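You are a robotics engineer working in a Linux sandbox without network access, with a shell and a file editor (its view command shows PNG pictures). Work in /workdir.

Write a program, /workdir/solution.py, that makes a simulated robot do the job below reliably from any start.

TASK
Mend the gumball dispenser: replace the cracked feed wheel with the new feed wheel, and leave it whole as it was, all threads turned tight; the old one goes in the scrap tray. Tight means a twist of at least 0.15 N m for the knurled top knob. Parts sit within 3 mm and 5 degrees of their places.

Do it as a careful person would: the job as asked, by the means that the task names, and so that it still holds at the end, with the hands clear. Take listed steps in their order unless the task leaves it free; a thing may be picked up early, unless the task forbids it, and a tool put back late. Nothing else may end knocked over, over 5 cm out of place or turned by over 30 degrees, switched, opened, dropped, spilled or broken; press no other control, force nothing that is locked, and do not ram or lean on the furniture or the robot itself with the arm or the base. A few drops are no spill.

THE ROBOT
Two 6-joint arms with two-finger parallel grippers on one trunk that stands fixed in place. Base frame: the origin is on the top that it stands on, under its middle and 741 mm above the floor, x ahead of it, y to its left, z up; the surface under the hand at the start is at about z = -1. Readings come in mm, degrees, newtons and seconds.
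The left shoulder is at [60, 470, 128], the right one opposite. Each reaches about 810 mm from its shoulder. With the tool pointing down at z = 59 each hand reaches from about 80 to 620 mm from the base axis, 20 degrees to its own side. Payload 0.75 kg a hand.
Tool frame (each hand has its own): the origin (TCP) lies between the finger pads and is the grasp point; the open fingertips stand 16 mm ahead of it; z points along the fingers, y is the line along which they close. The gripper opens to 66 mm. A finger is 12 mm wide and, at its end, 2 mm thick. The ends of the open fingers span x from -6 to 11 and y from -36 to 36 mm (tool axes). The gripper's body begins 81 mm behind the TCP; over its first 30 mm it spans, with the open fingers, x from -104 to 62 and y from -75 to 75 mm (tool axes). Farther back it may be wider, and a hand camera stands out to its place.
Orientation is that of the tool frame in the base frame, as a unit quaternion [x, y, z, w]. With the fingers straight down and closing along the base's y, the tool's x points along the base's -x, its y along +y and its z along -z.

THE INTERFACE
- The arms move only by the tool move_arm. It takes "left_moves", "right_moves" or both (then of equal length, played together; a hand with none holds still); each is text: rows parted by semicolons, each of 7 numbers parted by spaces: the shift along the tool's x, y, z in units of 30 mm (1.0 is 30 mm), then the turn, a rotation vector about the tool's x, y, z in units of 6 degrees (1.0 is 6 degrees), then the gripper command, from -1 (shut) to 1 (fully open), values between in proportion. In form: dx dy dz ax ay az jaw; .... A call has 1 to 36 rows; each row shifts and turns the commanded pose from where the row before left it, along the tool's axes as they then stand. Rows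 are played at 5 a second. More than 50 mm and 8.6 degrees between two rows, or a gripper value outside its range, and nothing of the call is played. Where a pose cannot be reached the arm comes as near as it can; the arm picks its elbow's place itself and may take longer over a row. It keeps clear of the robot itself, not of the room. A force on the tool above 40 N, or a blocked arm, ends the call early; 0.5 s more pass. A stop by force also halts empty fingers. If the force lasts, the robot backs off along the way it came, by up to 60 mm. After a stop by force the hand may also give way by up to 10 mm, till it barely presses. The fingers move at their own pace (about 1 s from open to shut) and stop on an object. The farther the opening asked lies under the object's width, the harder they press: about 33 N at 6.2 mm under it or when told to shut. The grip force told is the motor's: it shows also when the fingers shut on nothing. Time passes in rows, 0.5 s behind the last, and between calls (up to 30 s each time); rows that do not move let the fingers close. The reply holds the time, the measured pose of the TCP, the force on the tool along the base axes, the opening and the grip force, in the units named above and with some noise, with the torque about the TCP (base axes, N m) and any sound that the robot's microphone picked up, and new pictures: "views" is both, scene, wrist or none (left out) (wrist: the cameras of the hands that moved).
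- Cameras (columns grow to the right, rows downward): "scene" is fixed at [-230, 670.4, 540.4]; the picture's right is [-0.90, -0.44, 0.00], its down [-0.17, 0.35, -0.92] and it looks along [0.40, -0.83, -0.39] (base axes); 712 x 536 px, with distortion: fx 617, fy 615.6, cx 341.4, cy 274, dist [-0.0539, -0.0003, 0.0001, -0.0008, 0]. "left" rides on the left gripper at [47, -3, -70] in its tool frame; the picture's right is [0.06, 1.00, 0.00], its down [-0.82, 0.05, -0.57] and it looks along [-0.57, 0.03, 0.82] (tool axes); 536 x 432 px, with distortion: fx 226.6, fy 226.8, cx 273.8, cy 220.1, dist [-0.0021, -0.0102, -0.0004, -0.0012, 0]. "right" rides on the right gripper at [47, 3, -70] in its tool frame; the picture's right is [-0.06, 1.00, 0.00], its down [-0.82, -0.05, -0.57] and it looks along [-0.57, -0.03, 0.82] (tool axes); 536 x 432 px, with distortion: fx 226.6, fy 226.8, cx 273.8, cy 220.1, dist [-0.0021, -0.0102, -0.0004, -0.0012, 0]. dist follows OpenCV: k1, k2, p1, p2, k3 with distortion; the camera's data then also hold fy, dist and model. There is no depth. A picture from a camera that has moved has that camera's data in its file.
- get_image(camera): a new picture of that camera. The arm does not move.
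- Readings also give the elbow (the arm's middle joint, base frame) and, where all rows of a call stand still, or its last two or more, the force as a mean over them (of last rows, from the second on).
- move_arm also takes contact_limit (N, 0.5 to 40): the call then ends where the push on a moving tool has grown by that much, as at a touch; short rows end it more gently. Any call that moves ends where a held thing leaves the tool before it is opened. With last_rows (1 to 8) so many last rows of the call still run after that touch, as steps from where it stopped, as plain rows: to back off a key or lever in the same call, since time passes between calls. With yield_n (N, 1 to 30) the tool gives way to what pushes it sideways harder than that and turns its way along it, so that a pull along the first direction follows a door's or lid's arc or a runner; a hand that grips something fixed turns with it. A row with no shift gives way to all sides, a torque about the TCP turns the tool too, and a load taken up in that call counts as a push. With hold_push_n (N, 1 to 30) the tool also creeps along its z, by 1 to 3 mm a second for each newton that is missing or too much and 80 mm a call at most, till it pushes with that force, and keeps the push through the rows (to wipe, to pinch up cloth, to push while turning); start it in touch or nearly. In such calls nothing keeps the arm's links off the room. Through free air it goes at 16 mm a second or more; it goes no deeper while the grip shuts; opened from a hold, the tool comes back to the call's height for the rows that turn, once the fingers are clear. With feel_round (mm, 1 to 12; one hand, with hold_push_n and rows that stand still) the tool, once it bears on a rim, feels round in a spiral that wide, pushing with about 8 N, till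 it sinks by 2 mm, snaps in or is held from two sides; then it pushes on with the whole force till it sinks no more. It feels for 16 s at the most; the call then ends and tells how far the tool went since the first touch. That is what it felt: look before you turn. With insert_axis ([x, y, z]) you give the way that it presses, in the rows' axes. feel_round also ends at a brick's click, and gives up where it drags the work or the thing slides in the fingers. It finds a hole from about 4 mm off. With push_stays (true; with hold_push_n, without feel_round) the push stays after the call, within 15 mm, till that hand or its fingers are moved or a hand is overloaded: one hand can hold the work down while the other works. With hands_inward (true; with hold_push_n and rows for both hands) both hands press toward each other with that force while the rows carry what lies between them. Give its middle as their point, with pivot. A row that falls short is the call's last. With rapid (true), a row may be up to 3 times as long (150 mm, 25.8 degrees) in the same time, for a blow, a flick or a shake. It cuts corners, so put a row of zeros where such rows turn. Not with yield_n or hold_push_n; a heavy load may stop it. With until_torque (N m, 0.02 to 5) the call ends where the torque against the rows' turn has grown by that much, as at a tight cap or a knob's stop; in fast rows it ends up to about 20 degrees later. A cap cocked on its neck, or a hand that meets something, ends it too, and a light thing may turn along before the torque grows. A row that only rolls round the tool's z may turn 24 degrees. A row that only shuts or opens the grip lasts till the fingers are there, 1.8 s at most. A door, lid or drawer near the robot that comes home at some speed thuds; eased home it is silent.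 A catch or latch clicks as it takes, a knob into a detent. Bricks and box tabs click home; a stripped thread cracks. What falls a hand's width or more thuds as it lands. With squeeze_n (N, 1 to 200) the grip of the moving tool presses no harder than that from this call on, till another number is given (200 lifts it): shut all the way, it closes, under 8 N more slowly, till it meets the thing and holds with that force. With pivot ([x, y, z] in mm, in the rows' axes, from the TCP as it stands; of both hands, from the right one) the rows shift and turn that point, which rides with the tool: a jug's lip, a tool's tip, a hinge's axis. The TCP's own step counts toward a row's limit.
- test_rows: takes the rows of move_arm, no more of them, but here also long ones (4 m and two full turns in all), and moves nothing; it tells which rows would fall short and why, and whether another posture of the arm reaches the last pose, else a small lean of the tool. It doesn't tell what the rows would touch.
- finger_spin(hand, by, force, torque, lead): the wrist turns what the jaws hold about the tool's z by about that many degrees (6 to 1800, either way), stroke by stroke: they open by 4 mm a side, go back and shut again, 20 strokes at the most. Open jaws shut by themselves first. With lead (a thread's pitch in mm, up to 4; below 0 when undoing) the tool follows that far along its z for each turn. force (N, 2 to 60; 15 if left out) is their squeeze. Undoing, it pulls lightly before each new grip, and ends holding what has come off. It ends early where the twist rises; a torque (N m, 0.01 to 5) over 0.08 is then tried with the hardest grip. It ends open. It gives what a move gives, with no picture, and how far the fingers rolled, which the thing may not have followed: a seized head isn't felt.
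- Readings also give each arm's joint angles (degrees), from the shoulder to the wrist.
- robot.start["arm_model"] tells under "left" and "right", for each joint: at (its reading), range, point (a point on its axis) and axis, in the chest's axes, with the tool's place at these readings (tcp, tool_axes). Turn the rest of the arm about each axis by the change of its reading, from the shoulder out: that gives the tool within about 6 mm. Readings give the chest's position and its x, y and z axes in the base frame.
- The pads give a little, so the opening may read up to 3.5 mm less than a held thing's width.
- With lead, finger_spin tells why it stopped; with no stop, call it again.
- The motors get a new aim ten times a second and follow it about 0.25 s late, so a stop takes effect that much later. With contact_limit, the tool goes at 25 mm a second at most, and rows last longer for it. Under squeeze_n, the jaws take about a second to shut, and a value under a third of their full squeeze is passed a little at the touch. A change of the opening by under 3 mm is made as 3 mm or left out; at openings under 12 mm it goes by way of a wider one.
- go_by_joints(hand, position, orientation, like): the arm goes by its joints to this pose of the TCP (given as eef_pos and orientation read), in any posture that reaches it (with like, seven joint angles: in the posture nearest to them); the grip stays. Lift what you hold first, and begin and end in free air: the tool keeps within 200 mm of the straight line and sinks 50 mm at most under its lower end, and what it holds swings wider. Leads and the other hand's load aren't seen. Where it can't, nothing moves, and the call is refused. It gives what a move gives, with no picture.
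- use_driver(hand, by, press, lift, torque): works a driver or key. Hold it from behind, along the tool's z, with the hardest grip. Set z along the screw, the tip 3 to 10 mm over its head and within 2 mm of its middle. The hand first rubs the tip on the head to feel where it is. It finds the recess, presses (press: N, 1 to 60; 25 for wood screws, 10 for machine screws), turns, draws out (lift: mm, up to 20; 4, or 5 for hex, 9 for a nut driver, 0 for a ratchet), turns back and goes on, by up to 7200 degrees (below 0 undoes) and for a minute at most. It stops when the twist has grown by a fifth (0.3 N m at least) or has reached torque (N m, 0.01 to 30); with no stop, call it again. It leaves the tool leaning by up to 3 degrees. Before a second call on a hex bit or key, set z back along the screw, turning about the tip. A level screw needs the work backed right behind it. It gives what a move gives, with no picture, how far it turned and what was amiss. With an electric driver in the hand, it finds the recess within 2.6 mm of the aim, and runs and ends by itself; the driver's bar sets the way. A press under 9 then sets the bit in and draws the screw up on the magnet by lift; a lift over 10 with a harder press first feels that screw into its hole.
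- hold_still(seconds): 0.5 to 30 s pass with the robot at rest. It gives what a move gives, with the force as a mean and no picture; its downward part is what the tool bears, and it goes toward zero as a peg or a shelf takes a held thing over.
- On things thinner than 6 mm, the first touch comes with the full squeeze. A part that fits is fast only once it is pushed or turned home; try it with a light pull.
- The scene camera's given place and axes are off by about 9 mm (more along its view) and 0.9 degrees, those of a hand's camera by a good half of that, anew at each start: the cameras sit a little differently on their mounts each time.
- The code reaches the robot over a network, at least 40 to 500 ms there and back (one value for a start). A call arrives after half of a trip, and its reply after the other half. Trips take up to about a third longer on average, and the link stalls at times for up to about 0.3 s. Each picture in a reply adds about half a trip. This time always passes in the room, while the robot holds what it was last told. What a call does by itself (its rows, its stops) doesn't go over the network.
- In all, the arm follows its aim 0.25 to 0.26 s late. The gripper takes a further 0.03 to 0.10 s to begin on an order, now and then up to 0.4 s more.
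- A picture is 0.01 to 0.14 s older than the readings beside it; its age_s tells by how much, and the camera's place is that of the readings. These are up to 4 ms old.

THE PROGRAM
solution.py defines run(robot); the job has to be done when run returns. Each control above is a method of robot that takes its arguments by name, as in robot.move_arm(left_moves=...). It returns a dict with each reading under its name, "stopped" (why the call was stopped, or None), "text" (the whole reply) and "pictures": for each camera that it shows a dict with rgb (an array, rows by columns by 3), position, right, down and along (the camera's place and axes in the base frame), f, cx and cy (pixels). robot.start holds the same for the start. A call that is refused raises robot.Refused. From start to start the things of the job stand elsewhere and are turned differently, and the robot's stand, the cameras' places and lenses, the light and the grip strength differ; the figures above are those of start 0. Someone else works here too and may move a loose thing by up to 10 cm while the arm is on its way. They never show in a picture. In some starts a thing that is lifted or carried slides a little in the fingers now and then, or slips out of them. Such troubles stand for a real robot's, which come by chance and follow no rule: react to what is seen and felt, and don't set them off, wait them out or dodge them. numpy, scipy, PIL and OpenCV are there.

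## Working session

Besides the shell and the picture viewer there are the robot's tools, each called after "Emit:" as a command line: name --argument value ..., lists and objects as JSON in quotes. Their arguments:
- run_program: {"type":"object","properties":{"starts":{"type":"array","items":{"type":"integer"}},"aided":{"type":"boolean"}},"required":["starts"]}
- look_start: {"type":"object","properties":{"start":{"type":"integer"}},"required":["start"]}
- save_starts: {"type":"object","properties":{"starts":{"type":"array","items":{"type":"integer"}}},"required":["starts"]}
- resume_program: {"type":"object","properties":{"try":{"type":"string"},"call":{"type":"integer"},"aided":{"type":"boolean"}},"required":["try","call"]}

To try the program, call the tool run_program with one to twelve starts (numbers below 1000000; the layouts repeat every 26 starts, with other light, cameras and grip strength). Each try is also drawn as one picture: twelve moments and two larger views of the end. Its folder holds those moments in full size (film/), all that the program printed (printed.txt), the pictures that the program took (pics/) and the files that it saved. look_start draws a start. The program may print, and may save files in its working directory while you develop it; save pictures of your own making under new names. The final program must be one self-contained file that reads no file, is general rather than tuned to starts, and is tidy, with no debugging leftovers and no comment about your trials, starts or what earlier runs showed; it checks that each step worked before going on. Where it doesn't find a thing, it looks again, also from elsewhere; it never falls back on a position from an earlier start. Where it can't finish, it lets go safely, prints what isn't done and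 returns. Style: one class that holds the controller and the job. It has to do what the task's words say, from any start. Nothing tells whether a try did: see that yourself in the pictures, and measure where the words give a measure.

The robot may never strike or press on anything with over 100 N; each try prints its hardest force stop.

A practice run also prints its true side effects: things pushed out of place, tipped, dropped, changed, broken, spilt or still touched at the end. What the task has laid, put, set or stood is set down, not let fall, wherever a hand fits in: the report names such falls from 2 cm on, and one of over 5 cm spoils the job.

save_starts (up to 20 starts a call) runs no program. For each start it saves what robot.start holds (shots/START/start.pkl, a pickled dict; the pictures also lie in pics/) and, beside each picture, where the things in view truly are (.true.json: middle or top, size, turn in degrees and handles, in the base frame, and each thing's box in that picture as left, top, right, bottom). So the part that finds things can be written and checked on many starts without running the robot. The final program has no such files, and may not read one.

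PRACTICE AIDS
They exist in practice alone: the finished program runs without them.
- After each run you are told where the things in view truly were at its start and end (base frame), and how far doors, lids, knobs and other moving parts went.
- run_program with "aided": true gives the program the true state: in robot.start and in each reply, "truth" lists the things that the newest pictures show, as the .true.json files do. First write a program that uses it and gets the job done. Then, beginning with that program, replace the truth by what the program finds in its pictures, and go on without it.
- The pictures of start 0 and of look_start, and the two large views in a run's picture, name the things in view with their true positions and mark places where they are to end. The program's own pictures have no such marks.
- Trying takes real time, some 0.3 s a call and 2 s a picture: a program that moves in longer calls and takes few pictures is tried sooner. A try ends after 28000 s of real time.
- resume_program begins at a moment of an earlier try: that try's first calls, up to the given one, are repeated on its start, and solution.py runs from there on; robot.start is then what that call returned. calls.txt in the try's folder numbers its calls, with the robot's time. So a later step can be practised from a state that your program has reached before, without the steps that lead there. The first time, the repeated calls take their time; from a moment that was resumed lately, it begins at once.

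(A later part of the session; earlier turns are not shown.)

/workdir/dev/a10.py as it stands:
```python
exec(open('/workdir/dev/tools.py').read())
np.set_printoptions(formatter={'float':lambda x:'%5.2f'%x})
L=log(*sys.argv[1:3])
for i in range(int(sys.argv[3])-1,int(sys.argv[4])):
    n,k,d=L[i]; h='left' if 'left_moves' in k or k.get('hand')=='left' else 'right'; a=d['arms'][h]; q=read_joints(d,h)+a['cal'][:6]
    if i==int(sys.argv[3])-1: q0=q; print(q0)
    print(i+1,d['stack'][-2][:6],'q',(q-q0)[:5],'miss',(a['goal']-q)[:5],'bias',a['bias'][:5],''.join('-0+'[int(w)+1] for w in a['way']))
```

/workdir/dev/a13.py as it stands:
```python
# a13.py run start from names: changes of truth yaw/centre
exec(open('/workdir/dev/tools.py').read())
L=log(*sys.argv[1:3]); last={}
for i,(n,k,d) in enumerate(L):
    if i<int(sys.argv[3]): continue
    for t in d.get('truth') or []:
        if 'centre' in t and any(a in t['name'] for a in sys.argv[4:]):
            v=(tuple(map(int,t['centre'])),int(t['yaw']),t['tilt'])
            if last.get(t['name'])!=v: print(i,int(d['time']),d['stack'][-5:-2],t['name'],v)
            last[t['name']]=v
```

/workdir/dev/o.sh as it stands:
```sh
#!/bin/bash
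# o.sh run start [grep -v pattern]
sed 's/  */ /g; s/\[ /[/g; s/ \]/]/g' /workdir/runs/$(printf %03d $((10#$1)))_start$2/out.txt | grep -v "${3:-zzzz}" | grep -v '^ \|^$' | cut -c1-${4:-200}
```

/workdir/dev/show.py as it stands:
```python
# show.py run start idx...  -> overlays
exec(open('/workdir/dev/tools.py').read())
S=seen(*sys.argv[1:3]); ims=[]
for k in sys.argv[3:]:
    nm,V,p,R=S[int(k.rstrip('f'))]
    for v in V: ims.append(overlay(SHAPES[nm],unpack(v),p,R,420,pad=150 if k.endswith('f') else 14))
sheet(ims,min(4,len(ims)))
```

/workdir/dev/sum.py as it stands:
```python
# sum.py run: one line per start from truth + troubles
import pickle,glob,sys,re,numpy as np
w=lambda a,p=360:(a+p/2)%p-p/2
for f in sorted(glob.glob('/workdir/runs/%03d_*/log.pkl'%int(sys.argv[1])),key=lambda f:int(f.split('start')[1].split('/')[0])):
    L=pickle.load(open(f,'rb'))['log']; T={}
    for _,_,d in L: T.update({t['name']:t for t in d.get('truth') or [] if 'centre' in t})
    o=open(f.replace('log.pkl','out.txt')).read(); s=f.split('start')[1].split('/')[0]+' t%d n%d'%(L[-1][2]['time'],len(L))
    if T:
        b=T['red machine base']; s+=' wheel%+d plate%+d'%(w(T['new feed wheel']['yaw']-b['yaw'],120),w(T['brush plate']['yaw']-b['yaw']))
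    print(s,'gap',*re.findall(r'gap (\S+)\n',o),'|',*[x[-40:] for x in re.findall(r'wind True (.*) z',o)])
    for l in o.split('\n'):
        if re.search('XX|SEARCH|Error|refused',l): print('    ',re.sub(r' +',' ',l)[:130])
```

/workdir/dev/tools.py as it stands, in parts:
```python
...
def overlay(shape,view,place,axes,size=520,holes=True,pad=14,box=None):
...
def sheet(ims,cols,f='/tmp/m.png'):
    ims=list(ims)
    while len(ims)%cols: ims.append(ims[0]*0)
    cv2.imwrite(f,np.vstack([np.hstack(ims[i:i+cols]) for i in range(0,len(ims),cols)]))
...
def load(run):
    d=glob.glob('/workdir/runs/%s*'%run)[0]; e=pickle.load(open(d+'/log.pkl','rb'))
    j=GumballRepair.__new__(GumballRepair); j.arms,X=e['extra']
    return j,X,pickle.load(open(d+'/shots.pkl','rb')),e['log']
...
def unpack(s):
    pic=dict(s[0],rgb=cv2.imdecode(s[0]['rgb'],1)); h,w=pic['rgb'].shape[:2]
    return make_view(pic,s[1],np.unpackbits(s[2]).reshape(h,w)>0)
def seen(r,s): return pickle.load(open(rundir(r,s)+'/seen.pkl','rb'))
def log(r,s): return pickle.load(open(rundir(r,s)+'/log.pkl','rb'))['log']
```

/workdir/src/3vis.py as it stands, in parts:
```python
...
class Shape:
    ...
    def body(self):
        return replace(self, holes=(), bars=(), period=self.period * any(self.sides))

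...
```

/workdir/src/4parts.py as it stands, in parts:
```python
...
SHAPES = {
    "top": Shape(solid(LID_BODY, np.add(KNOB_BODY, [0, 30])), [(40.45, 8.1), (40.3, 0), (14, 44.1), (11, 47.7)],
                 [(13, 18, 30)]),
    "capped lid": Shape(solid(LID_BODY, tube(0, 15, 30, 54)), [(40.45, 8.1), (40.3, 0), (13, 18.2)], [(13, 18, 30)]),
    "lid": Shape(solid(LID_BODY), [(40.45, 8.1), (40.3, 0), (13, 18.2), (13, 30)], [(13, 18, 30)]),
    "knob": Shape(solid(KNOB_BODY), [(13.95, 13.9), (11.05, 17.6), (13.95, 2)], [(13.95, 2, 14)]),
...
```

Emit:
run_program --starts '[1,2,3,4,5,6,7,8]' --aided true

```text
start 1: the program ran to its end; ended at 1387 s after 744 calls; force stops 0; side effects: none; picture: runs/022_start1/film.png
truly, at the start (base frame, mm): red machine base middle [77.0, -125.0, 113.0], turned -79.0 degrees; new feed wheel middle [147.0, -326.0, 13.0], turned 142.0 degrees; brush plate middle [79.0, -125.0, 103.0], turned -79.0 degrees; gumball globe middle [79.0, -125.0, 140.0], turned -79.0 degrees; globe lid middle [79.0, -125.0, 203.0], turned -79.0 degrees; knurled top knob middle [79.0, -125.0, 227.0], turned -79.0 degrees; scrap tray top [20.0, 149.0, 2.0], turned 8.0 degrees; leaflet middle [491.0, -390.0, 131.0], turned -90.0 degrees; gumball refill jar middle [460.0, 361.0, 63.0], turned -86.0 degrees
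truly, at the end (base frame, mm): red machine base middle [78.0, -123.0, 113.0], turned -79.0 degrees; brush plate middle [81.0, -123.0, 103.0], turned -79.0 degrees; gumball globe middle [80.0, -123.0, 140.0], turned -79.0 degrees; globe lid middle [81.0, -123.0, 203.0], turned -87.0 degrees; knurled top knob middle [81.0, -122.0, 227.0], turned -111.0 degrees; cracked feed wheel middle [20.0, 148.0, 17.0], turned -108.0 degrees; scrap tray top [20.0, 149.0, 2.0], turned 8.0 degrees; leaflet middle [491.0, -390.0, 131.0], turned -90.0 degrees; gumball refill jar middle [460.0, 361.0, 63.0], turned -86.0 degrees
Trouble: the arm stopped short: stopped in row 14 (right hand): the held thing left the tool; the commanded pose is now the measured one.
Trouble: the arm stopped short: stopped in row 11 (right hand): the held thing left the tool; the commanded pose is now the measured one.
The dispenser is mended.

start 2: the program crashed; ended at 58 s after 26 calls; force stops 0; side effects: none; picture: runs/022_start2/film.png
truly, at the start (base frame, mm): red machine base middle [283.0, -81.0, 111.0], turned -120.0 degrees; new feed wheel middle [127.0, -103.0, 12.0], turned -23.0 degrees; brush plate middle [285.0, -82.0, 102.0], turned -120.0 degrees; gumball globe middle [285.0, -82.0, 139.0], turned -120.0 degrees; globe lid middle [285.0, -82.0, 202.0], turned -120.0 degrees; knurled top knob middle [285.0, -82.0, 226.0], turned -120.0 degrees; cracked feed wheel middle [285.0, -82.0, 100.0], turned -120.0 degrees; scrap tray top [160.0, 164.0, 1.0], turned 24.0 degrees; scrap tray middle [160.0, 164.0, 11.0], turned -66.0 degrees; leaflet middle [369.0, -481.0, 129.0], turned -90.0 degrees; gumball refill jar middle [493.0, 310.0, 62.0], turned -91.0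 degrees
truly, at the end (base frame, mm): red machine base middle [283.0, -81.0, 111.0], turned -120.0 degrees; new feed wheel middle [127.0, -103.0, 12.0], turned -23.0 degrees; brush plate middle [285.0, -82.0, 102.0], turned -120.0 degrees; gumball globe middle [285.0, -82.0, 139.0], turned -120.0 degrees; globe lid middle [285.0, -82.0, 202.0], turned -120.0 degrees; knurled top knob middle [285.0, -82.0, 226.0], turned -120.0 degrees; cracked feed wheel middle [285.0, -82.0, 100.0], turned -120.0 degrees; scrap tray top [160.0, 164.0, 1.0], turned 24.0 degrees; leaflet middle [369.0, -481.0, 129.0], turned -90.0 degrees; gumball refill jar middle [493.0, 310.0, 62.0], turned -91.0 degrees; scrap tray middle [160.0, 164.0, 11.0], turned -66.0 degrees
Traceback (most recent call last):
  File "solution.py", line 1608, in run
    try: j.mend(); save_state(j,'end'); tr('base','new','plate','globe','lid','knob','cracked','tray')
         ~~~~~~^^
  File "solution.py", line 1488, in mend
    while steps and self.attempt(*steps[0][1:]):
                    ~~~~~~~~~~~~^^^^^^^^^^^^^^^
  File "solution.py", line 1466, in attempt
    step()
    ~~~~^^
  File "solution.py", line 1545, in w
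    try: r=f(j,*a,**k)
           ~^^^^^^^^^^
  File "solution.py", line 923, in take_stock
    self.calibrate_hand(hand, shots[hand])
    ~~~~~~~~~~~~~~~~~~~^^^^^^^^^^^^^^^^^^^
  File "solution.py", line 890, in calibrate_hand
    calibration, agreeing = calibrate(hand, shots, arm.nominal, *find_fingers([s.picture for s in shots]))
                                                                 ~~~~~~~~~~~~^^^^^^^^^^^^^^^^^^^^^^^^^^^^
  File "solution.py", line 231, in find_fingers
    strip = bright[row, last + inward * np.arange(-3, 6)]
            ~~~~~~^^^^^^^^^^^^^^^^^^^^^^^^^^^^^^^^^^^^^^^
IndexError: index 536 is out of bounds for axis 1 with size 536

During handling of the above exception, another exception occurred:

Traceback (most recent call last):
  File "solution.py", line 1609, in run
    except Exception: say(traceback.format_exc()[-900:].replace('\n ','\n>')); save_state(j,'fail')
                                                                               ~~~~~~~~~~^^^^^^^^^^
  File "solution.py", line 1554, in save_state
    d={k:(v.astype(np.int16) if k.endswith('_gap') else v) for k,v in vars(j).items() if k not in ('robot','reading')}
          ^^^^^^^^
AttributeError: 'NoneType' object has no attribute 'astype'

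start 3: the program ran to its end; ended at 1160 s after 616 calls; force stops 0; side effects: none; picture: runs/022_start3/film.png
truly, at the start (base frame, mm): red machine base middle [173.0, -200.0, 107.0], turned -83.0 degrees; new feed wheel middle [-22.0, -304.0, 8.0], turned 164.0 degrees; brush plate middle [175.0, -199.0, 98.0], turned -83.0 degrees; gumball globe middle [175.0, -199.0, 135.0], turned -83.0 degrees; globe lid middle [175.0, -199.0, 198.0], turned -83.0 degrees; knurled top knob middle [175.0, -199.0, 222.0], turned -83.0 degrees; cracked feed wheel middle [175.0, -199.0, 96.0], turned -83.0 degrees; scrap tray top [97.0, 218.0, -3.0], turned -15.0 degrees; leaflet middle [409.0, -454.0, 126.0], turned -90.0 degrees; gumball refill jar middle [462.0, 259.0, 58.0], turned -94.0 degrees
truly, at the end (base frame, mm): red machine base middle [173.0, -200.0, 107.0], turned -83.0 degrees; new feed wheel middle [175.0, -199.0, 96.0], turned -81.0 degrees; brush plate middle [176.0, -199.0, 98.0], turned -80.0 degrees; gumball globe middle [450.0, 41.0, 47.0], turned -92.0 degrees; globe lid middle [312.0, 14.0, 8.0], turned -81.0 degrees; knurled top knob middle [423.0, -70.0, 2.0], turned 73.0 degrees; cracked feed wheel middle [99.0, 220.0, 12.0], turned 19.0 degrees; scrap tray top [97.0, 218.0, -3.0], turned -15.0 degrees; leaflet middle [409.0, -454.0, 126.0], turned -90.0 degrees; gumball refill jar middle [462.0, 259.0, 58.0], turned -94.0 degrees; scrap tray middle [97.0, 218.0, 7.0], turned -105.0 degrees
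Trouble: there is no clear way for the arm.
Trouble: there is no clear way for the arm.
Trouble: there is no clear way for the arm.
Trouble: there is no clear way for the arm.
Not done: fit the globe; fit the lid; fit the knob; tighten the knob.

start 4: the program ran to its end; ended at 1358 s after 639 calls; force stops 0; side effects: none; picture: runs/022_start4/film.png
truly, at the start (base frame, mm): red machine base middle [214.0, -30.0, 111.0], turned -42.0 degrees; new feed wheel middle [66.0, -308.0, 12.0], turned 103.0 degrees; brush plate middle [216.0, -28.0, 102.0], turned -42.0 degrees; gumball globe middle [216.0, -28.0, 139.0], turned -42.0 degrees; globe lid middle [216.0, -28.0, 202.0], turned -42.0 degrees; knurled top knob middle [216.0, -28.0, 226.0], turned -42.0 degrees; cracked feed wheel middle [216.0, -28.0, 100.0], turned -42.0 degrees; scrap tray top [171.0, 157.0, 1.0], turned 9.0 degrees; scrap tray middle [171.0, 157.0, 11.0], turned -81.0 degrees; gumball refill jar middle [433.0, 356.0, 62.0], turned -84.0 degrees; leaflet middle [465.0, -380.0, 130.0], turned -91.0 degrees
truly, at the end (base frame, mm): red machine base middle [214.0, -30.0, 111.0], turned -42.0 degrees; new feed wheel middle [215.0, -29.0, 100.0], turned -42.0 degrees; brush plate middle [214.0, -30.0, 102.0], turned -41.0 degrees; gumball globe middle [460.0, 122.0, 51.0], turned -12.0 degrees; globe lid middle [266.0, 348.0, 12.0], turned -113.0 degrees; knurled top knob middle [267.0, -323.0, 6.0], turned 111.0 degrees; cracked feed wheel middle [171.0, 156.0, 16.0], turned -72.0 degrees; scrap tray top [171.0, 157.0, 1.0], turned 9.0 degrees; leaflet middle [465.0, -380.0, 130.0], turned -91.0 degrees; gumball refill jar middle [433.0, 356.0, 62.0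], turned -84.0 degrees
Trouble: the base is not where it was.
Trouble: the base is not where it was.
Trouble: the base is not where it was.
Trouble: the base is not where it was.
Not done: fit the globe; fit the lid; fit the knob; tighten the knob.

start 5: the program ran to its end; ended at 1115 s after 634 calls; force stops 0; side effects: none; picture: runs/022_start5/film.png
truly, at the start (base frame, mm): red machine base middle [306.0, -23.0, 107.0], turned -24.0 degrees; new feed wheel middle [90.0, -284.0, 8.0], turned -130.0 degrees; brush plate middle [307.0, -21.0, 98.0], turned -24.0 degrees; gumball globe middle [307.0, -21.0, 135.0], turned -24.0 degrees; globe lid middle [307.0, -21.0, 198.0], turned -24.0 degrees; knurled top knob middle [307.0, -21.0, 222.0], turned -24.0 degrees; cracked feed wheel middle [307.0, -21.0, 96.0], turned -24.0 degrees; scrap tray top [61.0, 179.0, -3.0], turned -20.0 degrees; scrap tray middle [61.0, 179.0, 7.0], turned -110.0 degrees; gumball refill jar middle [481.0, 346.0, 58.0], turned -86.0 degrees
truly, at the end (base frame, mm): red machine base middle [305.0, -23.0, 107.0], turned -24.0 degrees; new feed wheel middle [306.0, -20.0, 96.0], turned -24.0 degrees; brush plate middle [306.0, -20.0, 98.0], turned -23.0 degrees; gumball globe middle [306.0, -20.0, 135.0], turned -26.0 degrees; globe lid middle [306.0, -21.0, 198.0], turned -37.0 degrees; knurled top knob middle [306.0, -21.0, 222.0], turned 5.0 degrees; cracked feed wheel middle [61.0, 180.0, 12.0], turned 35.0 degrees; scrap tray top [61.0, 179.0, -3.0], turned -20.0 degrees; leaflet middle [493.0, -444.0, 125.0], turned -99.0 degrees; gumball refill jar middle [481.0, 346.0, 58.0], turned -86.0 degrees
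The dispenser is mended.

start 6: the program ran to its end; ended at 1307 s after 743 calls; force stops 0; side effects: none; picture: runs/022_start6/film.png
truly, at the start (base frame, mm): red machine base middle [246.0, -17.0, 109.0], turned -97.0 degrees; new feed wheel middle [177.0, -231.0, 10.0], turned -24.0 degrees; brush plate middle [249.0, -18.0, 100.0], turned -97.0 degrees; gumball globe middle [249.0, -18.0, 137.0], turned -97.0 degrees; globe lid middle [249.0, -18.0, 200.0], turned -97.0 degrees; knurled top knob middle [249.0, -18.0, 224.0], turned -97.0 degrees; cracked feed wheel middle [249.0, -18.0, 98.0], turned -97.0 degrees; scrap tray top [196.0, 234.0, -1.0], turned 28.0 degrees; leaflet middle [417.0, -330.0, 127.0], turned -72.0 degrees; scrap tray middle [196.0, 234.0, 9.0], turned -62.0 degrees
truly, at the end (base frame, mm): red machine base middle [245.0, -19.0, 109.0], turned -96.0 degrees; new feed wheel middle [248.0, -20.0, 98.0], turned 25.0 degrees; brush plate middle [247.0, -20.0, 100.0], turned -95.0 degrees; gumball globe middle [247.0, -21.0, 137.0], turned -98.0 degrees; globe lid middle [248.0, -20.0, 200.0], turned -93.0 degrees; knurled top knob middle [248.0, -19.0, 224.0], turned -118.0 degrees; cracked feed wheel middle [199.0, 233.0, 14.0], turned 74.0 degrees; scrap tray top [196.0, 234.0, -1.0], turned 28.0 degrees; leaflet middle [417.0, -330.0, 127.0], turned -72.0 degrees; gumball refill jar middle [481.0, 413.0, 60.0], turned -86.0 degrees; scrap tray middle [196.0, 234.0, 9.0], turned -62.0 degrees
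Trouble: the globe does not sit in its place.
The dispenser is mended.

start 7: the program ran to its end; ended at 1296 s after 667 calls; force stops 0; side effects: none; picture: runs/022_start7/film.png
truly, at the start (base frame, mm): red machine base middle [206.0, 12.0, 112.0], turned -98.0 degrees; new feed wheel middle [18.0, -196.0, 13.0], turned -18.0 degrees; brush plate middle [209.0, 12.0, 103.0], turned -98.0 degrees; gumball globe middle [209.0, 12.0, 140.0], turned -98.0 degrees; globe lid middle [209.0, 12.0, 203.0], turned -98.0 degrees; knurled top knob middle [209.0, 12.0, 227.0], turned -98.0 degrees; cracked feed wheel middle [209.0, 12.0, 101.0], turned -98.0 degrees; scrap tray top [217.0, 298.0, 2.0], turned 34.0 degrees; leaflet middle [395.0, -405.0, 130.0], turned -79.0 degrees; scrap tray middle [217.0, 298.0, 12.0], turned -56.0 degrees; gumball refill jar middle [525.0, 340.0, 63.0], turned -94.0 degrees
truly, at the end (base frame, mm): red machine base middle [206.0, 13.0, 112.0], turned -98.0 degrees; new feed wheel middle [209.0, 12.0, 101.0], turned -96.0 degrees; brush plate middle [209.0, 11.0, 103.0], turned -97.0 degrees; gumball globe middle [506.0, 10.0, 52.0], turned -77.0 degrees; globe lid middle [455.0, 149.0, 13.0], turned -92.0 degrees; cracked feed wheel middle [217.0, 298.0, 17.0], turned -119.0 degrees; scrap tray top [217.0, 298.0, 2.0], turned 34.0 degrees; leaflet middle [395.0, -405.0, 130.0], turned -79.0 degrees; gumball refill jar middle [525.0, 340.0, 63.0], turned -94.0 degrees; scrap tray middle [217.0, 298.0, 12.0], turned -56.0 degrees
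Trouble: the knob is not where it was.
Trouble: the base is not where it was.
Trouble: the base is not where it was.
Trouble: the base is not where it was.
Trouble: the base is not where it was.
Not done: fit the globe; fit the lid; fit the knob; tighten the knob.

start 8: the program ran to its end; ended at 1428 s after 683 calls; force stops 0; side effects: none; picture: runs/022_start8/film.png
truly, at the start (base frame, mm): red machine base middle [208.0, -100.0, 106.0], turned -76.0 degrees; new feed wheel middle [57.0, -246.0, 7.0], turned -47.0 degrees; brush plate middle [210.0, -99.0, 97.0], turned -76.0 degrees; gumball globe middle [210.0, -99.0, 134.0], turned -76.0 degrees; globe lid middle [210.0, -99.0, 197.0], turned -76.0 degrees; knurled top knob middle [210.0, -99.0, 221.0], turned -76.0 degrees; cracked feed wheel middle [210.0, -99.0, 95.0], turned -76.0 degrees; scrap tray top [104.0, 125.0, -4.0], turned 1.0 degrees; gumball refill jar middle [493.0, 295.0, 57.0], turned -91.0 degrees; leaflet middle [404.0, -495.0, 125.0], turned -101.0 degrees
truly, at the end (base frame, mm): red machine base middle [208.0, -100.0, 106.0], turned -76.0 degrees; new feed wheel middle [211.0, -100.0, 95.0], turned -75.0 degrees; brush plate middle [210.0, -99.0, 97.0], turned -73.0 degrees; gumball globe middle [210.0, -100.0, 134.0], turned -76.0 degrees; globe lid middle [211.0, -100.0, 197.0], turned -77.0 degrees; knurled top knob middle [211.0, -100.0, 221.0], turned 66.0 degrees; cracked feed wheel middle [102.0, 127.0, 11.0], turned 154.0 degrees; scrap tray top [104.0, 125.0, -4.0], turned 1.0 degrees; leaflet middle [404.0, -495.0, 125.0], turned -101.0 degrees; gumball refill jar middle [493.0, 295.0, 57.0], turned -91.0 degrees
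Trouble: the arm stopped short: stopped in row 5 (right hand): the held thing left the tool; the commanded pose is now the measured one.
The dispenser is mended.
```

```bash
cd /workdir && python3 dev/sum.py 22; python3 dev/a15.py 22
```

```text
1 t1386 n744 wheel-7 plate+0 gap 6.52 0.56 | 75 4 2 2 4 5 5 5 0 7 11 16 20 7 26 31 37
     [288] .....XX play Mishap('the arm stopped short: stopped in row 14 (right hand): the held thing left the tool; the commanded pose
     [290] SEARCH new wheel
     [521] ...XX play Mishap('the arm stopped short: stopped in row 11 (right hand): the held thing left the tool; the commanded pose i
     [523] SEARCH lid
2 t58 n26 wheel-23 plate+0 gap |
     IndexError: index 536 is out of bounds for axis 1 with size 536
3 t1160 n616 wheel+2 plate+3 gap 6.24 |
     [413] ....XX travel Mishap('there is no clear way for the arm')
     [431] SEARCH globe
     [476] ....XX travel Mishap('there is no clear way for the arm')
     [493] SEARCH globe
     [534] ....XX travel Mishap('there is no clear way for the arm')
     [551] SEARCH globe
     [597] ....XX travel Mishap('there is no clear way for the arm')
4 t1358 n639 wheel+0 plate+1 gap 7.20 |
     [432] ...XX locate Mishap('the base is not where it was')
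     [449] SEARCH globe
     [494] ...XX locate Mishap('the base is not where it was')
     [511] SEARCH globe
     [555] ...XX locate Mishap('the base is not where it was')
     [572] SEARCH globe
     [620] ...XX locate Mishap('the base is not where it was')
5 t1114 n634 wheel+0 plate+1 gap 7.25 1.06 | -45 4 2 -2 1 -1 0 5 16 18 27 24 32 35
6 t1307 n743 wheel+1 plate+1 gap 6.50 0.51 | 9 3 4 -1 5 6 4 3 3 3 3 1 6 7 20 22 30 27
     [469] ..XX put_on Mishap('the globe does not sit in its place')
     [471] SEARCH globe
7 t1296 n667 wheel+2 plate+1 gap 7.05 |
     [124] ...XX locate Mishap('the knob is not where it was')
     [126] SEARCH knob
     [460] ...XX locate Mishap('the base is not where it was')
     [478] SEARCH globe
     [522] ...XX locate Mishap('the base is not where it was')
     [540] SEARCH globe
     [585] ...XX locate Mishap('the base is not where it was')
     [603] SEARCH globe
     [647] ...XX locate Mishap('the base is not where it was')
8 t1428 n683 wheel+1 plate+3 gap 6.71 0.66 | 5 6 1 6 1 4 4 7 3 2 13 15 20 20 21 30 31
     [519] .....XX play Mishap('the arm stopped short: stopped in row 5 (right hand): the held thing left the tool; the commanded pose 
     [521] SEARCH knob
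022_start1 {'old': 61, 'new': 66} []
022_start3 {'old': 61} []
022_start4 {'old': 63} []
022_start5 {'old': 60, 'new': 61} []
022_start6 {'old': 60, 'new': 65} []
022_start7 {'old': 58} []
022_start8 {'old': 70, 'new': 82} []
```

```bash
cd /workdir && dev/o.sh 22 3 'settle True' 130 | grep -B4 -m1 XX; dev/o.sh 22 4 'settle True' 130 | grep -B8 -m1 XX;  dev/o.sh 22 7 'settle True' 130 | grep -B6 -m2 XX; dev/o.sh 22 6 'settle True' 130 | grep -B6 -A2 -m1 XX; dev/o.sh 22 1 'settle True' 110 | grep -A2 'XX' | grep truth;  dev/o.sh 22 1 'settle True' 130 | grep -B3 'STATE plate_seat'; dev/o.sh 22 8 'settle True' 110 | grep -A5 'XX' | grep 'truth\|found'
```

```text
[397] .plan {hand:right tilt:30 azimuth:50 target:seat place:[181.2 -202.1 81.1] yaw:0.00 cost:6.19}
[401] ....match#48 globe 1 d [-0. 0.1 -0.1] yaw 0.00 s 0.73
[403] ....match#49 globe 2 d [-0. -0.1 0.2] yaw 0.00 s 0.75
[412] ..gauge#50 [57. -0.4 96.5] d [0.5 -0.4 0.3] [0. -0.1 -0.] lean 0.93 s 0.67 w 45.20
[413] ....XX travel Mishap('there is no clear way for the arm')
[414] .plan {hand:left tilt:30 azimuth:300 target:seat place:[210.6 -28.5 86.8] yaw:0.00 cost:6.06}
[418] ....match#48 globe 1 d [0.2 0.1 -0.3] yaw 0.00 s 0.67
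[420] ....match#49 globe 2 d [-0.1 0.1 -0.1] yaw 0.00 s 0.67
[426] ..gauge#50 [58.6 0. 95.5] d [1.1 -0.5 -0.2] [0.2 -0. -0.1] lean 0.96 s 0.47 w 44.70
[432] ...match#51 base with plate 2 d [-1.4 0. -0.1] yaw 0.00 s 0.34
[432] ...match#52 base with plate 1 d [-1.9 3. 4.2] yaw -0.00 s 0.28
[432] ...match#53 base with plate 1 d [1.7 3.9 2.3] yaw -0.00 s 0.25
[432] ...match#54 base with plate 1 d [-2.9 -5.7 2.4] yaw -0.00 s 0.14
[432] ...XX locate Mishap('the base is not where it was')
[111] ..gauge#7 [2.8 0. 18.] d [-0.1 -0. -0.] [0.1 -0.2 -0.] lean 0.30 s 0.66 w 27.40
[119] ..lower 1.35 7 side 3.20 lag 0.47 [0.3 3.4 6.8 1.9] F (1 6 16 16 -2) end [1.2 -2.2 1.6]
[124] ...match#8 knob 1 d [-0.7 0.8 1.5] yaw 0.00 s 0.40
[124] ...match#9 knob 1 d [3. 1.6 -0.4] yaw -0.00 s 0.40
[124] ...match#10 knob 1 d [2. -2.5 1.6] yaw 0.00 s 0.29
[124] ...match#11 knob 1 d [-0.4 -1.6 2.] yaw 0.00 s 0.04
[124] ...XX locate Mishap('the knob is not where it was')
--
[448] ....match#57 globe 2 d [-0.1 0. -0.] yaw 0.00 s 0.65
[454] ..gauge#58 [58.9 1. 96.1] d [1.2 0.3 -0.7] [-0.2 0.3 0.1] lean 0.43 s 0.58 w 45.60
[460] ...match#59 base with plate 2 d [0. -1.3 -0.2] yaw -0.00 s 0.38
[460] ...match#60 base with plate 1 d [-3.7 -0.6 -0.2] yaw 0.00 s 0.19
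[460] ...match#61 base with plate 1 d [-1.1 0.6 2.5] yaw -0.00 s 0.14
[460] ...match#62 base with plate 1 d [-0.1 -0.4 1.3] yaw 0.00 s 0.12
[460] ...XX locate Mishap('the base is not where it was')
[441] ..gauge#54 [58.1 0.3 96.2] d [0.1 0.7 0.4] [-0. 0. 0.] lean 0.55 s 0.50 w 44.70
[447] ...match#55 base with plate 2 d [0.6 0.7 -0.8] yaw 0.00 s 0.53
[449] ..gauge#56 [58.3 -0.2 96.3] d [0.3 -0.5 0.1] [0.2 0.1 -0.1] lean 0.52 s 0.60 w 44.90
[454] ..gauge#57 [58.8 -0.3 95.9] d [0.5 -0.1 -0.4] [0.1 0.2 -0.] lean 0.27 s 0.59 w 44.90
[464] ..lower 1.36 10 side 1.58 lag 4.56 [4.6 8.2 11.7 4.1] F (2 5 8 15 -7) end [1.7 0.6 3.6]
[469] ..match#58 seated globe 1 d [1.5 -4.6 -4.5] yaw 0.00 s 0.57
[469] ..XX put_on Mishap('the globe does not sit in its place')
[469] CLEAR globe
[469] truth (base [246. -17. 109.] -97 0) (globe [250. -16. 137.] -96 0)
[288] truth (base [77. -125. 113.] -79 0) (new [199. -262. 13.] 139 0)
[521] truth (base [77. -125. 113.] -79 0) (lid [372. -16. 13.] -88 0)
[396] ..lower 1.34 9 side 0.60 lag 0.87 [-0.8 1.2 4. 2.1] F (2 4 9 18 -4) end [-0. 0.1 2.]
[401] ..match#43 base with wheel 1 d [-0.3 0.3 1.1] yaw 0.17 s 0.73
[401] truth (base [77. -125. 113.] -79 0) (new [79. -125. 101.] -78 0)
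[401] === STATE plate_seat t 767.20
[519] truth (base [207. -100. 106.] -76 0) (knob [461. -87. 1.] 63 0)
[547] found {yaw:-0.14 place:[455.3 -92. -8.9]} (new wheel plate globe lid)
[547] truth (base [207. -100. 106.] -76 0) (knob [461. -87. 1.] 63 0)
```

```bash
cd /workdir && python3 dev/a13.py 22 1 400 new | cut -c1-120 | head -6; cat > dev/a17.py <<'EOF'
# slips
import pickle,glob,sys,numpy as np
for f in sorted(glob.glob('/workdir/runs/*/log.pkl')):
    if int(f.split('/')[-2][:3])<int(sys.argv[1]): continue
    L=pickle.load(open(f,'rb'))['log']
    for i,(n,k,d) in enumerate(L):
        if d['stopped']:
            h='left' if 'left_moves' in k else 'right'; g=max(j for j in range(i) if 'take' in L[j][2]['stack'] and 'set_opening' in L[j][2]['stack'] and 'close_in' not in L[j][2]['stack'])
            print(f.split('/')[-2],i,d['stack'][-5:-2],'grip',L[g][2][h+'_eef_pos'],L[g][2][h+'_width'],'stop',d[h+'_eef_pos'],'dt %.1f'%(d['time']-L[g][2]['time']),[l[:60] for l in d['text'].split('\n') if 'sound' in l or 'heard' in l])
EOF
python3 dev/a17.py 14; python3 - <<'EOF'
exec(open('/workdir/dev/tools.py').read())
ims=[]
for s,k in ((4,51),(7,59),(6,58),(7,8)):
    nm,V,p,R=seen(22,s)[k]; ims+=[overlay(SHAPES[nm].body(),unpack(v),p,R,400,pad=20 if nm!='base with plate' else 70) for v in V]
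sheet(ims,3)
EOF
```

```text
400 767 ['let_go', 'look', 'snap'] new feed wheel ((79, -125, 101), -78, 0)
437 855 ['put_on', 'lower', 'line'] new feed wheel ((79, -125, 102), -78, 0)
438 856 ['put_on', 'lower', 'line'] new feed wheel ((78, -125, 101), -78, 0)
441 864 ['bring', 'put_on', 'line'] new feed wheel ((79, -124, 101), -86, 0)
449 877 ['put_on', 'lower', 'line'] new feed wheel ((79, -125, 101), -86, 0)
450 878 ['put_on', 'lower', 'line'] new feed wheel ((80, -125, 101), -86, 0)
020_start0 207 ['take', 'lift', 'line'] grip [154.1, -14.3, 124.2] 28.9 stop [154.1, -13.7, 140.6] dt 2.0 []
022_start1 286 ['carry_over', 'look_round', 'travel'] grip [150.2, -324.7, 33.9] 17.9 stop [204.0, -211.1, 184.8] dt 8.8 ['heard: thud']
022_start1 519 ['take', 'lift', 'line'] grip [373.5, -16.4, 37.7] 23.6 stop [371.7, -17.6, 67.0] dt 3.2 []
022_start8 517 ['carry_over', 'look_round', 'travel'] grip [457.6, -82.7, 9.2] 27.4 stop [458.9, -82.8, 121.4] dt 8.4 []
```

View /tmp/m.png

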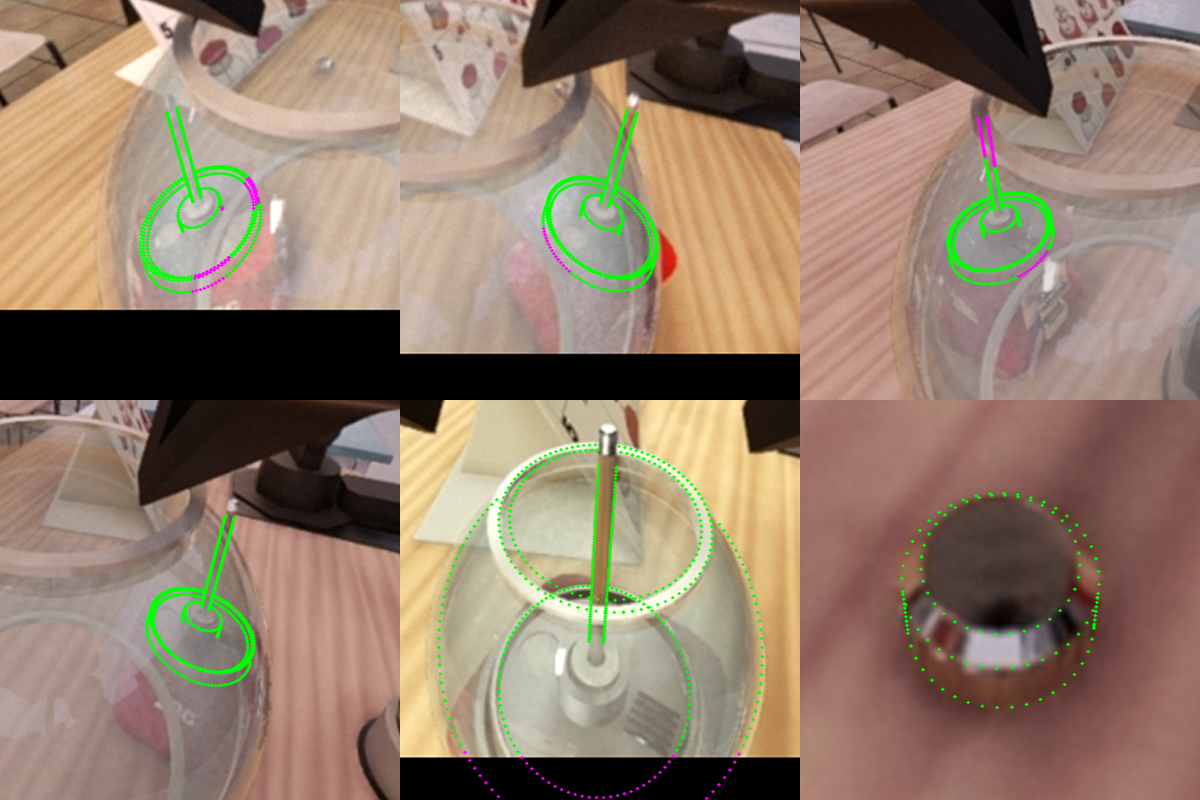

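```bash
cd /workdir && cat dev/a12.py; python3 dev/a12.py 22 1 431 443 plate new | tr -s ' ' | cut -c1-170; for s in 1 3 4 5 6 7 8; do dev/o.sh 22 $s | sed -n '/STATE new_seat/,$p' | awk '/STATE/{printf "\n%s ",$4} /lower/{printf "%s(%s) ",$3,$6} /settle False/{printf "SF "}' | tr '\n' ' ' | cut -c1-330; echo; done
```

```text
exec(open('/workdir/dev/tools.py').read())
np.set_printoptions(precision=1)
L=log(*sys.argv[1:3])
for i in range(int(sys.argv[3])-1,int(sys.argv[4])):
    n,k,d=L[i]; h='left' if 'left_moves' in k or k.get('hand')=='left' else 'right'; a=d['arms'][h]; p=forward(h,read_joints(d,h)+a['cal'][:6])[0]+a['shift']
    print(i+1,d['stack'][-3][:6],p,'F',*[round(x) for x in d[h+'_wrist_force']],'w',d[h+'_width'],*['%s %d %d %d y%d t%d'%(w,*t['centre'],t['yaw'],t['tilt']) for w in sys.argv[5:] for t in d.get('truth') or [] if t['name'].split()[0 if 'wheel' in t['name'] else -1]==w and 'centre' in t])
431 line [ 84.5 -126.1 146.1] F 1 1 3 w 28.1 plate 79 -126 122 y-77 t2 new 79 -125 101 y-78 t0
432 line [ 84.5 -126.3 143.2] F 1 3 4 w 28.1 plate 79 -126 120 y-77 t2 new 79 -125 101 y-78 t0
433 line [ 84.9 -125.4 140.3] F 1 1 3 w 28.1 plate 79 -126 117 y-77 t2 new 79 -125 101 y-78 t0
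434 line [ 85. -125.2 137.7] F 0 1 3 w 28.1 plate 79 -125 114 y-77 t2 new 79 -125 101 y-78 t0
435 line [ 85.2 -125. 134.9] F 1 2 4 w 28.1 plate 79 -125 111 y-77 t2 new 79 -125 101 y-78 t0
436 line [ 85. -125.7 131. ] F 1 1 3 w 28.1 plate 79 -126 107 y-77 t2 new 79 -125 101 y-78 t0
437 line [ 84.9 -126. 128.8] F 1 2 3 w 28.1 plate 79 -126 105 y-77 t2 new 79 -125 101 y-78 t0
438 line [ 84.3 -125.2 127.9] F 1 1 6 w 28.1 plate 79 -125 104 y-77 t1 new 79 -125 102 y-78 t0
439 line [ 84.4 -124.6 127.2] F 2 0 11 w 28.1 plate 78 -125 103 y-76 t0 new 78 -125 101 y-78 t0
440 line [ 84.2 -123.9 127.1] F 3 0 14 w 28.1 plate 78 -124 103 y-77 t0 new 78 -125 101 y-78 t0
441 line [ 84.6 -123.8 127.3] F -2 -3 -2 w 28.1 plate 79 -124 104 y-77 t0 new 78 -125 101 y-78 t0
442 line [ 76.9 -128.5 152.7] F 3 -7 -3 w 28.1 plate 79 -126 129 y139 t1 new 79 -124 101 y-86 t0
443 snap [ 77.1 -128.4 152.7] F 3 -5 -2 w 28.1 plate 80 -126 129 y139 t1 new 79 -124 101 y-86 t0
 new_seat  new_seat -4.63(1.31) -0.32(1.26) 1.34(0.60)  plate_seat 3.94(1.21) 0.15(1.09)  globe_seat 0.15(1.38)  lid_seat  lid_seat -1.08(2.55) -0.28(2.06)  knob_seat 0.03(1.85)  tighten  end 

 new_seat -1.58(1.37) -0.99(1.93) 0.50(0.87)  plate_seat 1.05(1.27)  globe_seat 3.02(2.31)  globe_seat 2.71(3.04)  globe_seat 2.54(0.76)  globe_seat 2.63(1.62)  end 

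 new_seat -0.92(1.53) -0.24(1.96) 0.92(0.73)  plate_seat -0.17(1.37)  globe_seat 2.82(2.35)  globe_seat 2.82(1.51)  globe_seat 2.89(1.22)  globe_seat 2.92(1.53)  end 

 new_seat -1.57(2.69) -3.05(2.48) 1.17(1.36)  plate_seat 0.25(1.99)  globe_seat 1.35(3.61)  lid_seat -1.10(1.01) 1.01(1.36)  knob_seat 0.90(1.72)  tighten  end 

 new_seat 17.24(1.08) 30.46(1.00) -1.43(2.35) -2.52(3.07) 0.61(2.12)  plate_seat 0.57(1.97)  globe_seat 1.36(1.58)  globe_seat 14.14(2.52) 0.40(2.87)  lid_seat -1.23(0.95) 0.53(0.31)  knob_seat 1.35(0.90)  tighten  end 

 new_seat -3.32(1.72) -0.88(2.14) 1.92(1.59)  plate_seat 1.25(1.22)  globe_seat 2.31(2.64)  globe_seat 1.87(0.69)  globe_seat 2.13(1.58)  globe_seat 2.11(1.10)  end 

 new_seat -0.31(1.51) -0.28(2.16) 0.27(0.67)  plate_seat 0.44(1.85)  globe_seat 0.72(1.28)  lid_seat -2.12(1.04) -0.29(1.35)  knob_seat  knob_seat -0.18(1.26)  tighten  end 
```

```bash
cd /workdir && dev/o.sh 22 1 'settle True' 130 | sed -n '/STATE plate_aside/,/STATE cracked/p;/STATE plate_seat/,/STATE globe_seat/p' | grep -v STATE; dev/o.sh 22 6 'zzz' 150 | sed -n '/STATE new_seat/,/STATE plate_seat/p' | sed -n '5,17p'
```

```text
[192] .plan {hand:right tilt:40 azimuth:10 target:aside place:[288. -240. 0.3] yaw:280.00 cost:6.85}
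[196] ....match#19 base with plate 1 d [-0.2 -0.3 0.3] yaw -168.00 s 0.72
[197] .plan {hand:right tilt:40 azimuth:10 target:aside place:[288. -240. 0.3] yaw:112.00 cost:6.85}
[200] ....match#20 base with plate 1 d [-0.1 -0. -0.] yaw -0.00 s 0.70
[202] ....match#21 base with plate 2 d [0.3 0.1 -0.1] yaw -0.00 s 0.71
[210] ..gauge#22 [14.9 0.1 21.2] d [-0.9 -0. -1.6] [0.1 -0.1 -0.1] lean 0.21 s 0.69 w 28.90
[213] ..gauge#23 [14.9 0.1 21.3] d [0. 0. 0.] [-0.1 -0. 0.1] lean 0.16 s 0.66 w 28.90
[222] ..lower 0.48 8 side 1.62 lag 1.14 [1.1 3.2 5.7 2.3] F (3 2 4 11 -4) end [0.1 1.4 1.5]
[227] ...match#24 plate 1 d [-0.7 -0.1 -0.8] yaw 0.00 s 0.67
[227] truth (base [77. -125. 113.] -79 0) (plate [286. -239. 7.] -158 0)
[401] .plan {hand:right tilt:40 azimuth:100 target:seat place:[80.1 -125.2 95.8] yaw:-167.77 cost:3.13}
[406] ....match#44 plate 1 d [0.3 -0.4 0.1] yaw -0.46 s 0.81
[408] ....match#45 plate 2 d [0.2 0.1 0.] yaw -0.06 s 0.83
[415] ..gauge#46 [13.8 -0.1 23.2] d [-0.2 0.3 0.4] [102.1 -1.1 120.6] lean 0.08 s 0.60 w 28.10
[422] ...match#47 base with wheel 2 d [0.3 -0.3 0.6] yaw -0.86 s 0.71
[424] ..gauge#48 [13.8 -0.1 23.2] d [0. -0. -0.] [36.2 -0.4 42.7] lean 0.23 s 0.58 w 28.10
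[428] ..gauge#49 [13.8 -0.1 23.2] d [0. 0. 0.] [94. -1.2 111.1] lean 0.25 s 0.74 w 28.10
[441] ..lower 3.94 13 side 1.21 lag 0.44 [0.4 2.5 5.1 1.6] F (3 6 11 14 -2) end [-0.2 1.6 4.2]
[443] ..gauge#50 [16.3 -0.1 25.9] d [2.5 -0.1 2.7] [-1.8 1.2 -2.3] lean 1.00 s 0.74 w 28.10
[446] ..gauge#51 [16.4 -0.2 25.9] d [0.1 -0. -0.] [0.2 0.1 0.] lean 0.16 s 0.77 w 28.10
[460] ..lower 0.15 14 side 1.09 lag 1.34 [0.8 2.8 5.4 1.5] F (3 3 11 17 -3) end [-1. 0.6 0.3]
[465] ..match#52 base with plate 1 d [-0.3 0.8 -0.2] yaw 0.32 s 0.76
[465] truth (base [77. -125. 113.] -79 0) (plate [80. -125. 103.] -79 0)
[295] ..gauge#34 [19. 0.1 26.2] d [0.3 -0.4 -1.4] [-2.8 0.3 -3.2] lean 0.15 s 0.79 w 17.70
[300] ...match#35 base 2 d [-0.4 -1.5 0.3] yaw 1.87 s 0.78
[302] ..gauge#36 [19. 0.1 26.2] d [0. 0. -0.] [-0. 0. -0.1] lean 0.07 s 0.84 w 17.70
[307] ..gauge#37 [19. 0.1 26.2] d [0. -0. -0.] [0. 0. -0.] lean 0.23 s 0.82 w 17.70
[316] ..lower 17.24 9 side 1.08 lag 4.77 [4. 6. 9.6 9.4] F (4 4 4 6 -4) end [0.2 -0.8 24.9]
[318] ..gauge#38 [19. 0.1 26.2] d [0. 0. 0.] [-0.1 0. -0.1] lean 0.64 s 0.82 w 17.70
[321] ..gauge#39 [19. 0.1 26.2] d [0. -0. -0.] [0. 0. 0.] lean 0.38 s 0.82 w 17.70
[324] ..lower 30.46 3 side 1.00 lag 0 [3.7 5.3 4.2] F (3 4 2 4 -5) end [0.9 -0.9 32.9]
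[326] ..gauge#40 [19. 0.1 26.2] d [0. 0. -0.] [-0.1 0. -0.] lean 0.53 s 0.82 w 17.70
[329] ..gauge#41 [19. 0.1 26.2] d [-0. -0. 0.] [-0. -0. -0.] lean 0.26 s 0.83 w 17.70
[341] ..lower -1.43 12 side 2.35 lag 2.92 [2. 2.6 2.6 3.2] F (4 4 4 5 4) end [0.4 -0.5 -1.4]
[342] ..gauge#42 [19. 0. 26.2] d [-0. -0. 0.] [-0.1 -0. -0.1] lean 0.38 s 0.79 w 17.70
[370] ..lower -2.52 28 side 3.07 lag 3.35 [2.8 3.1 3.5 3.2] F (3 4 3 4 3) end [0.6 0.2 -2.5]
```

```bash
cd /workdir && python3 dev/a12.py 22 6 309 317 new | tr -s ' ' | cut -c1-170; python3 dev/a10.py 22 6 309 316 | tr -s ' ' | cut -c1-170;  python3 dev/a10.py 22 6 321 324 | tr -s ' ' | cut -c1-170; python3 dev/show.py 22 1 46 49 50 22
```

```text
309 line [251.5 -19.9 263.6] F 2 10 4 w 17.7 new 249 -18 245 y25 t0
310 line [251.1 -18. 260.4] F 0 0 2 w 17.7 new 249 -16 242 y25 t1
311 line [250.7 -18.3 255.7] F 2 9 3 w 17.7 new 248 -16 237 y25 t1
312 line [251.3 -18.9 251.5] F 0 9 4 w 17.7 new 249 -17 233 y25 t1
313 line [251.1 -18.6 249. ] F 0 8 4 w 17.7 new 249 -17 231 y25 t0
314 line [251.1 -18.8 247.5] F -1 9 4 w 17.7 new 249 -17 229 y25 t0
315 line [251.1 -19.1 247.5] F -1 9 6 w 17.7 new 249 -17 229 y25 t1
316 line [251.3 -19.6 255.1] F -1 -4 -4 w 17.7 new 249 -17 237 y25 t1
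317 line [251. -20.3 270.7] F -1 -10 -5 w 17.7 new 249 -18 253 y25 t1
[81.81 16.90 69.46 -39.20 84.49 78.03]
309 play q [ 0.00 0.00 0.00 0.00 0.00] miss [ 0.06 0.27 0.43 -0.05 -0.35] bias [ 0.12 -0.50 0.18 0.02 -0.15] --+--+
310 play q [ 0.10 0.12 0.49 -0.10 -0.72] miss [-0.01 0.20 0.55 0.01 -0.12] bias [ 0.12 -0.50 0.18 0.02 -0.15] +++--+
311 play q [ 0.19 0.07 1.49 -0.31 -1.30] miss [-0.11 0.15 0.37 0.16 -0.11] bias [ 0.12 -0.50 0.18 0.02 -0.15] +-+--+
312 play q [ 0.12 -0.00 2.40 -0.39 -1.90] miss [-0.07 0.16 0.22 0.20 -0.07] bias [ 0.12 -0.50 0.18 0.02 -0.15] --+--+
313 play q [ 0.10 -0.01 2.86 -0.31 -2.33] miss [-0.05 0.16 0.45 0.05 -0.16] bias [ 0.12 -0.50 0.18 0.02 -0.15] --+--+
314 play q [ 0.08 -0.12 3.30 -0.31 -2.69] miss [-0.03 0.26 0.71 -0.01 -0.34] bias [ 0.12 -0.50 0.18 0.02 -0.15] --+--+
315 play q [ 0.08 -0.54 3.99 -0.41 -3.38] miss [-0.04 0.69 0.68 0.02 -0.17] bias [ 0.12 -0.50 0.18 0.02 -0.15] --+--+
316 play q [ 0.09 -0.54 2.58 -0.41 -2.19] miss [-0.04 0.68 0.62 0.16 -0.20] bias [ 0.12 -0.50 0.18 0.02 -0.15] ---++-
[81.63 16.97 69.63 -39.31 83.88 77.73]
321 rest q [ 0.00 0.00 0.00 0.00 0.00] miss [ 0.04 0.42 -0.63 0.12 0.53] bias [ 0.02 -0.26 0.10 0.05 -0.08] -+++-+
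322 play q [-0.02 -0.00 0.02 -0.10 0.02] miss [ 0.08 0.30 0.13 0.14 0.20] bias [ 0.02 -0.26 0.10 0.05 -0.08] --+--+
323 play q [-0.04 -0.03 0.40 -0.12 0.02] miss [ 0.10 0.29 0.48 0.11 -0.34] bias [ 0.02 -0.26 0.10 0.05 -0.08] --+--+
324 play q [-0.01 -0.03 -0.03 -0.11 0.29] miss [ 0.07 0.33 0.19 0.16 -0.09] bias [ 0.02 -0.26 0.10 0.05 -0.08] -+-++-
```

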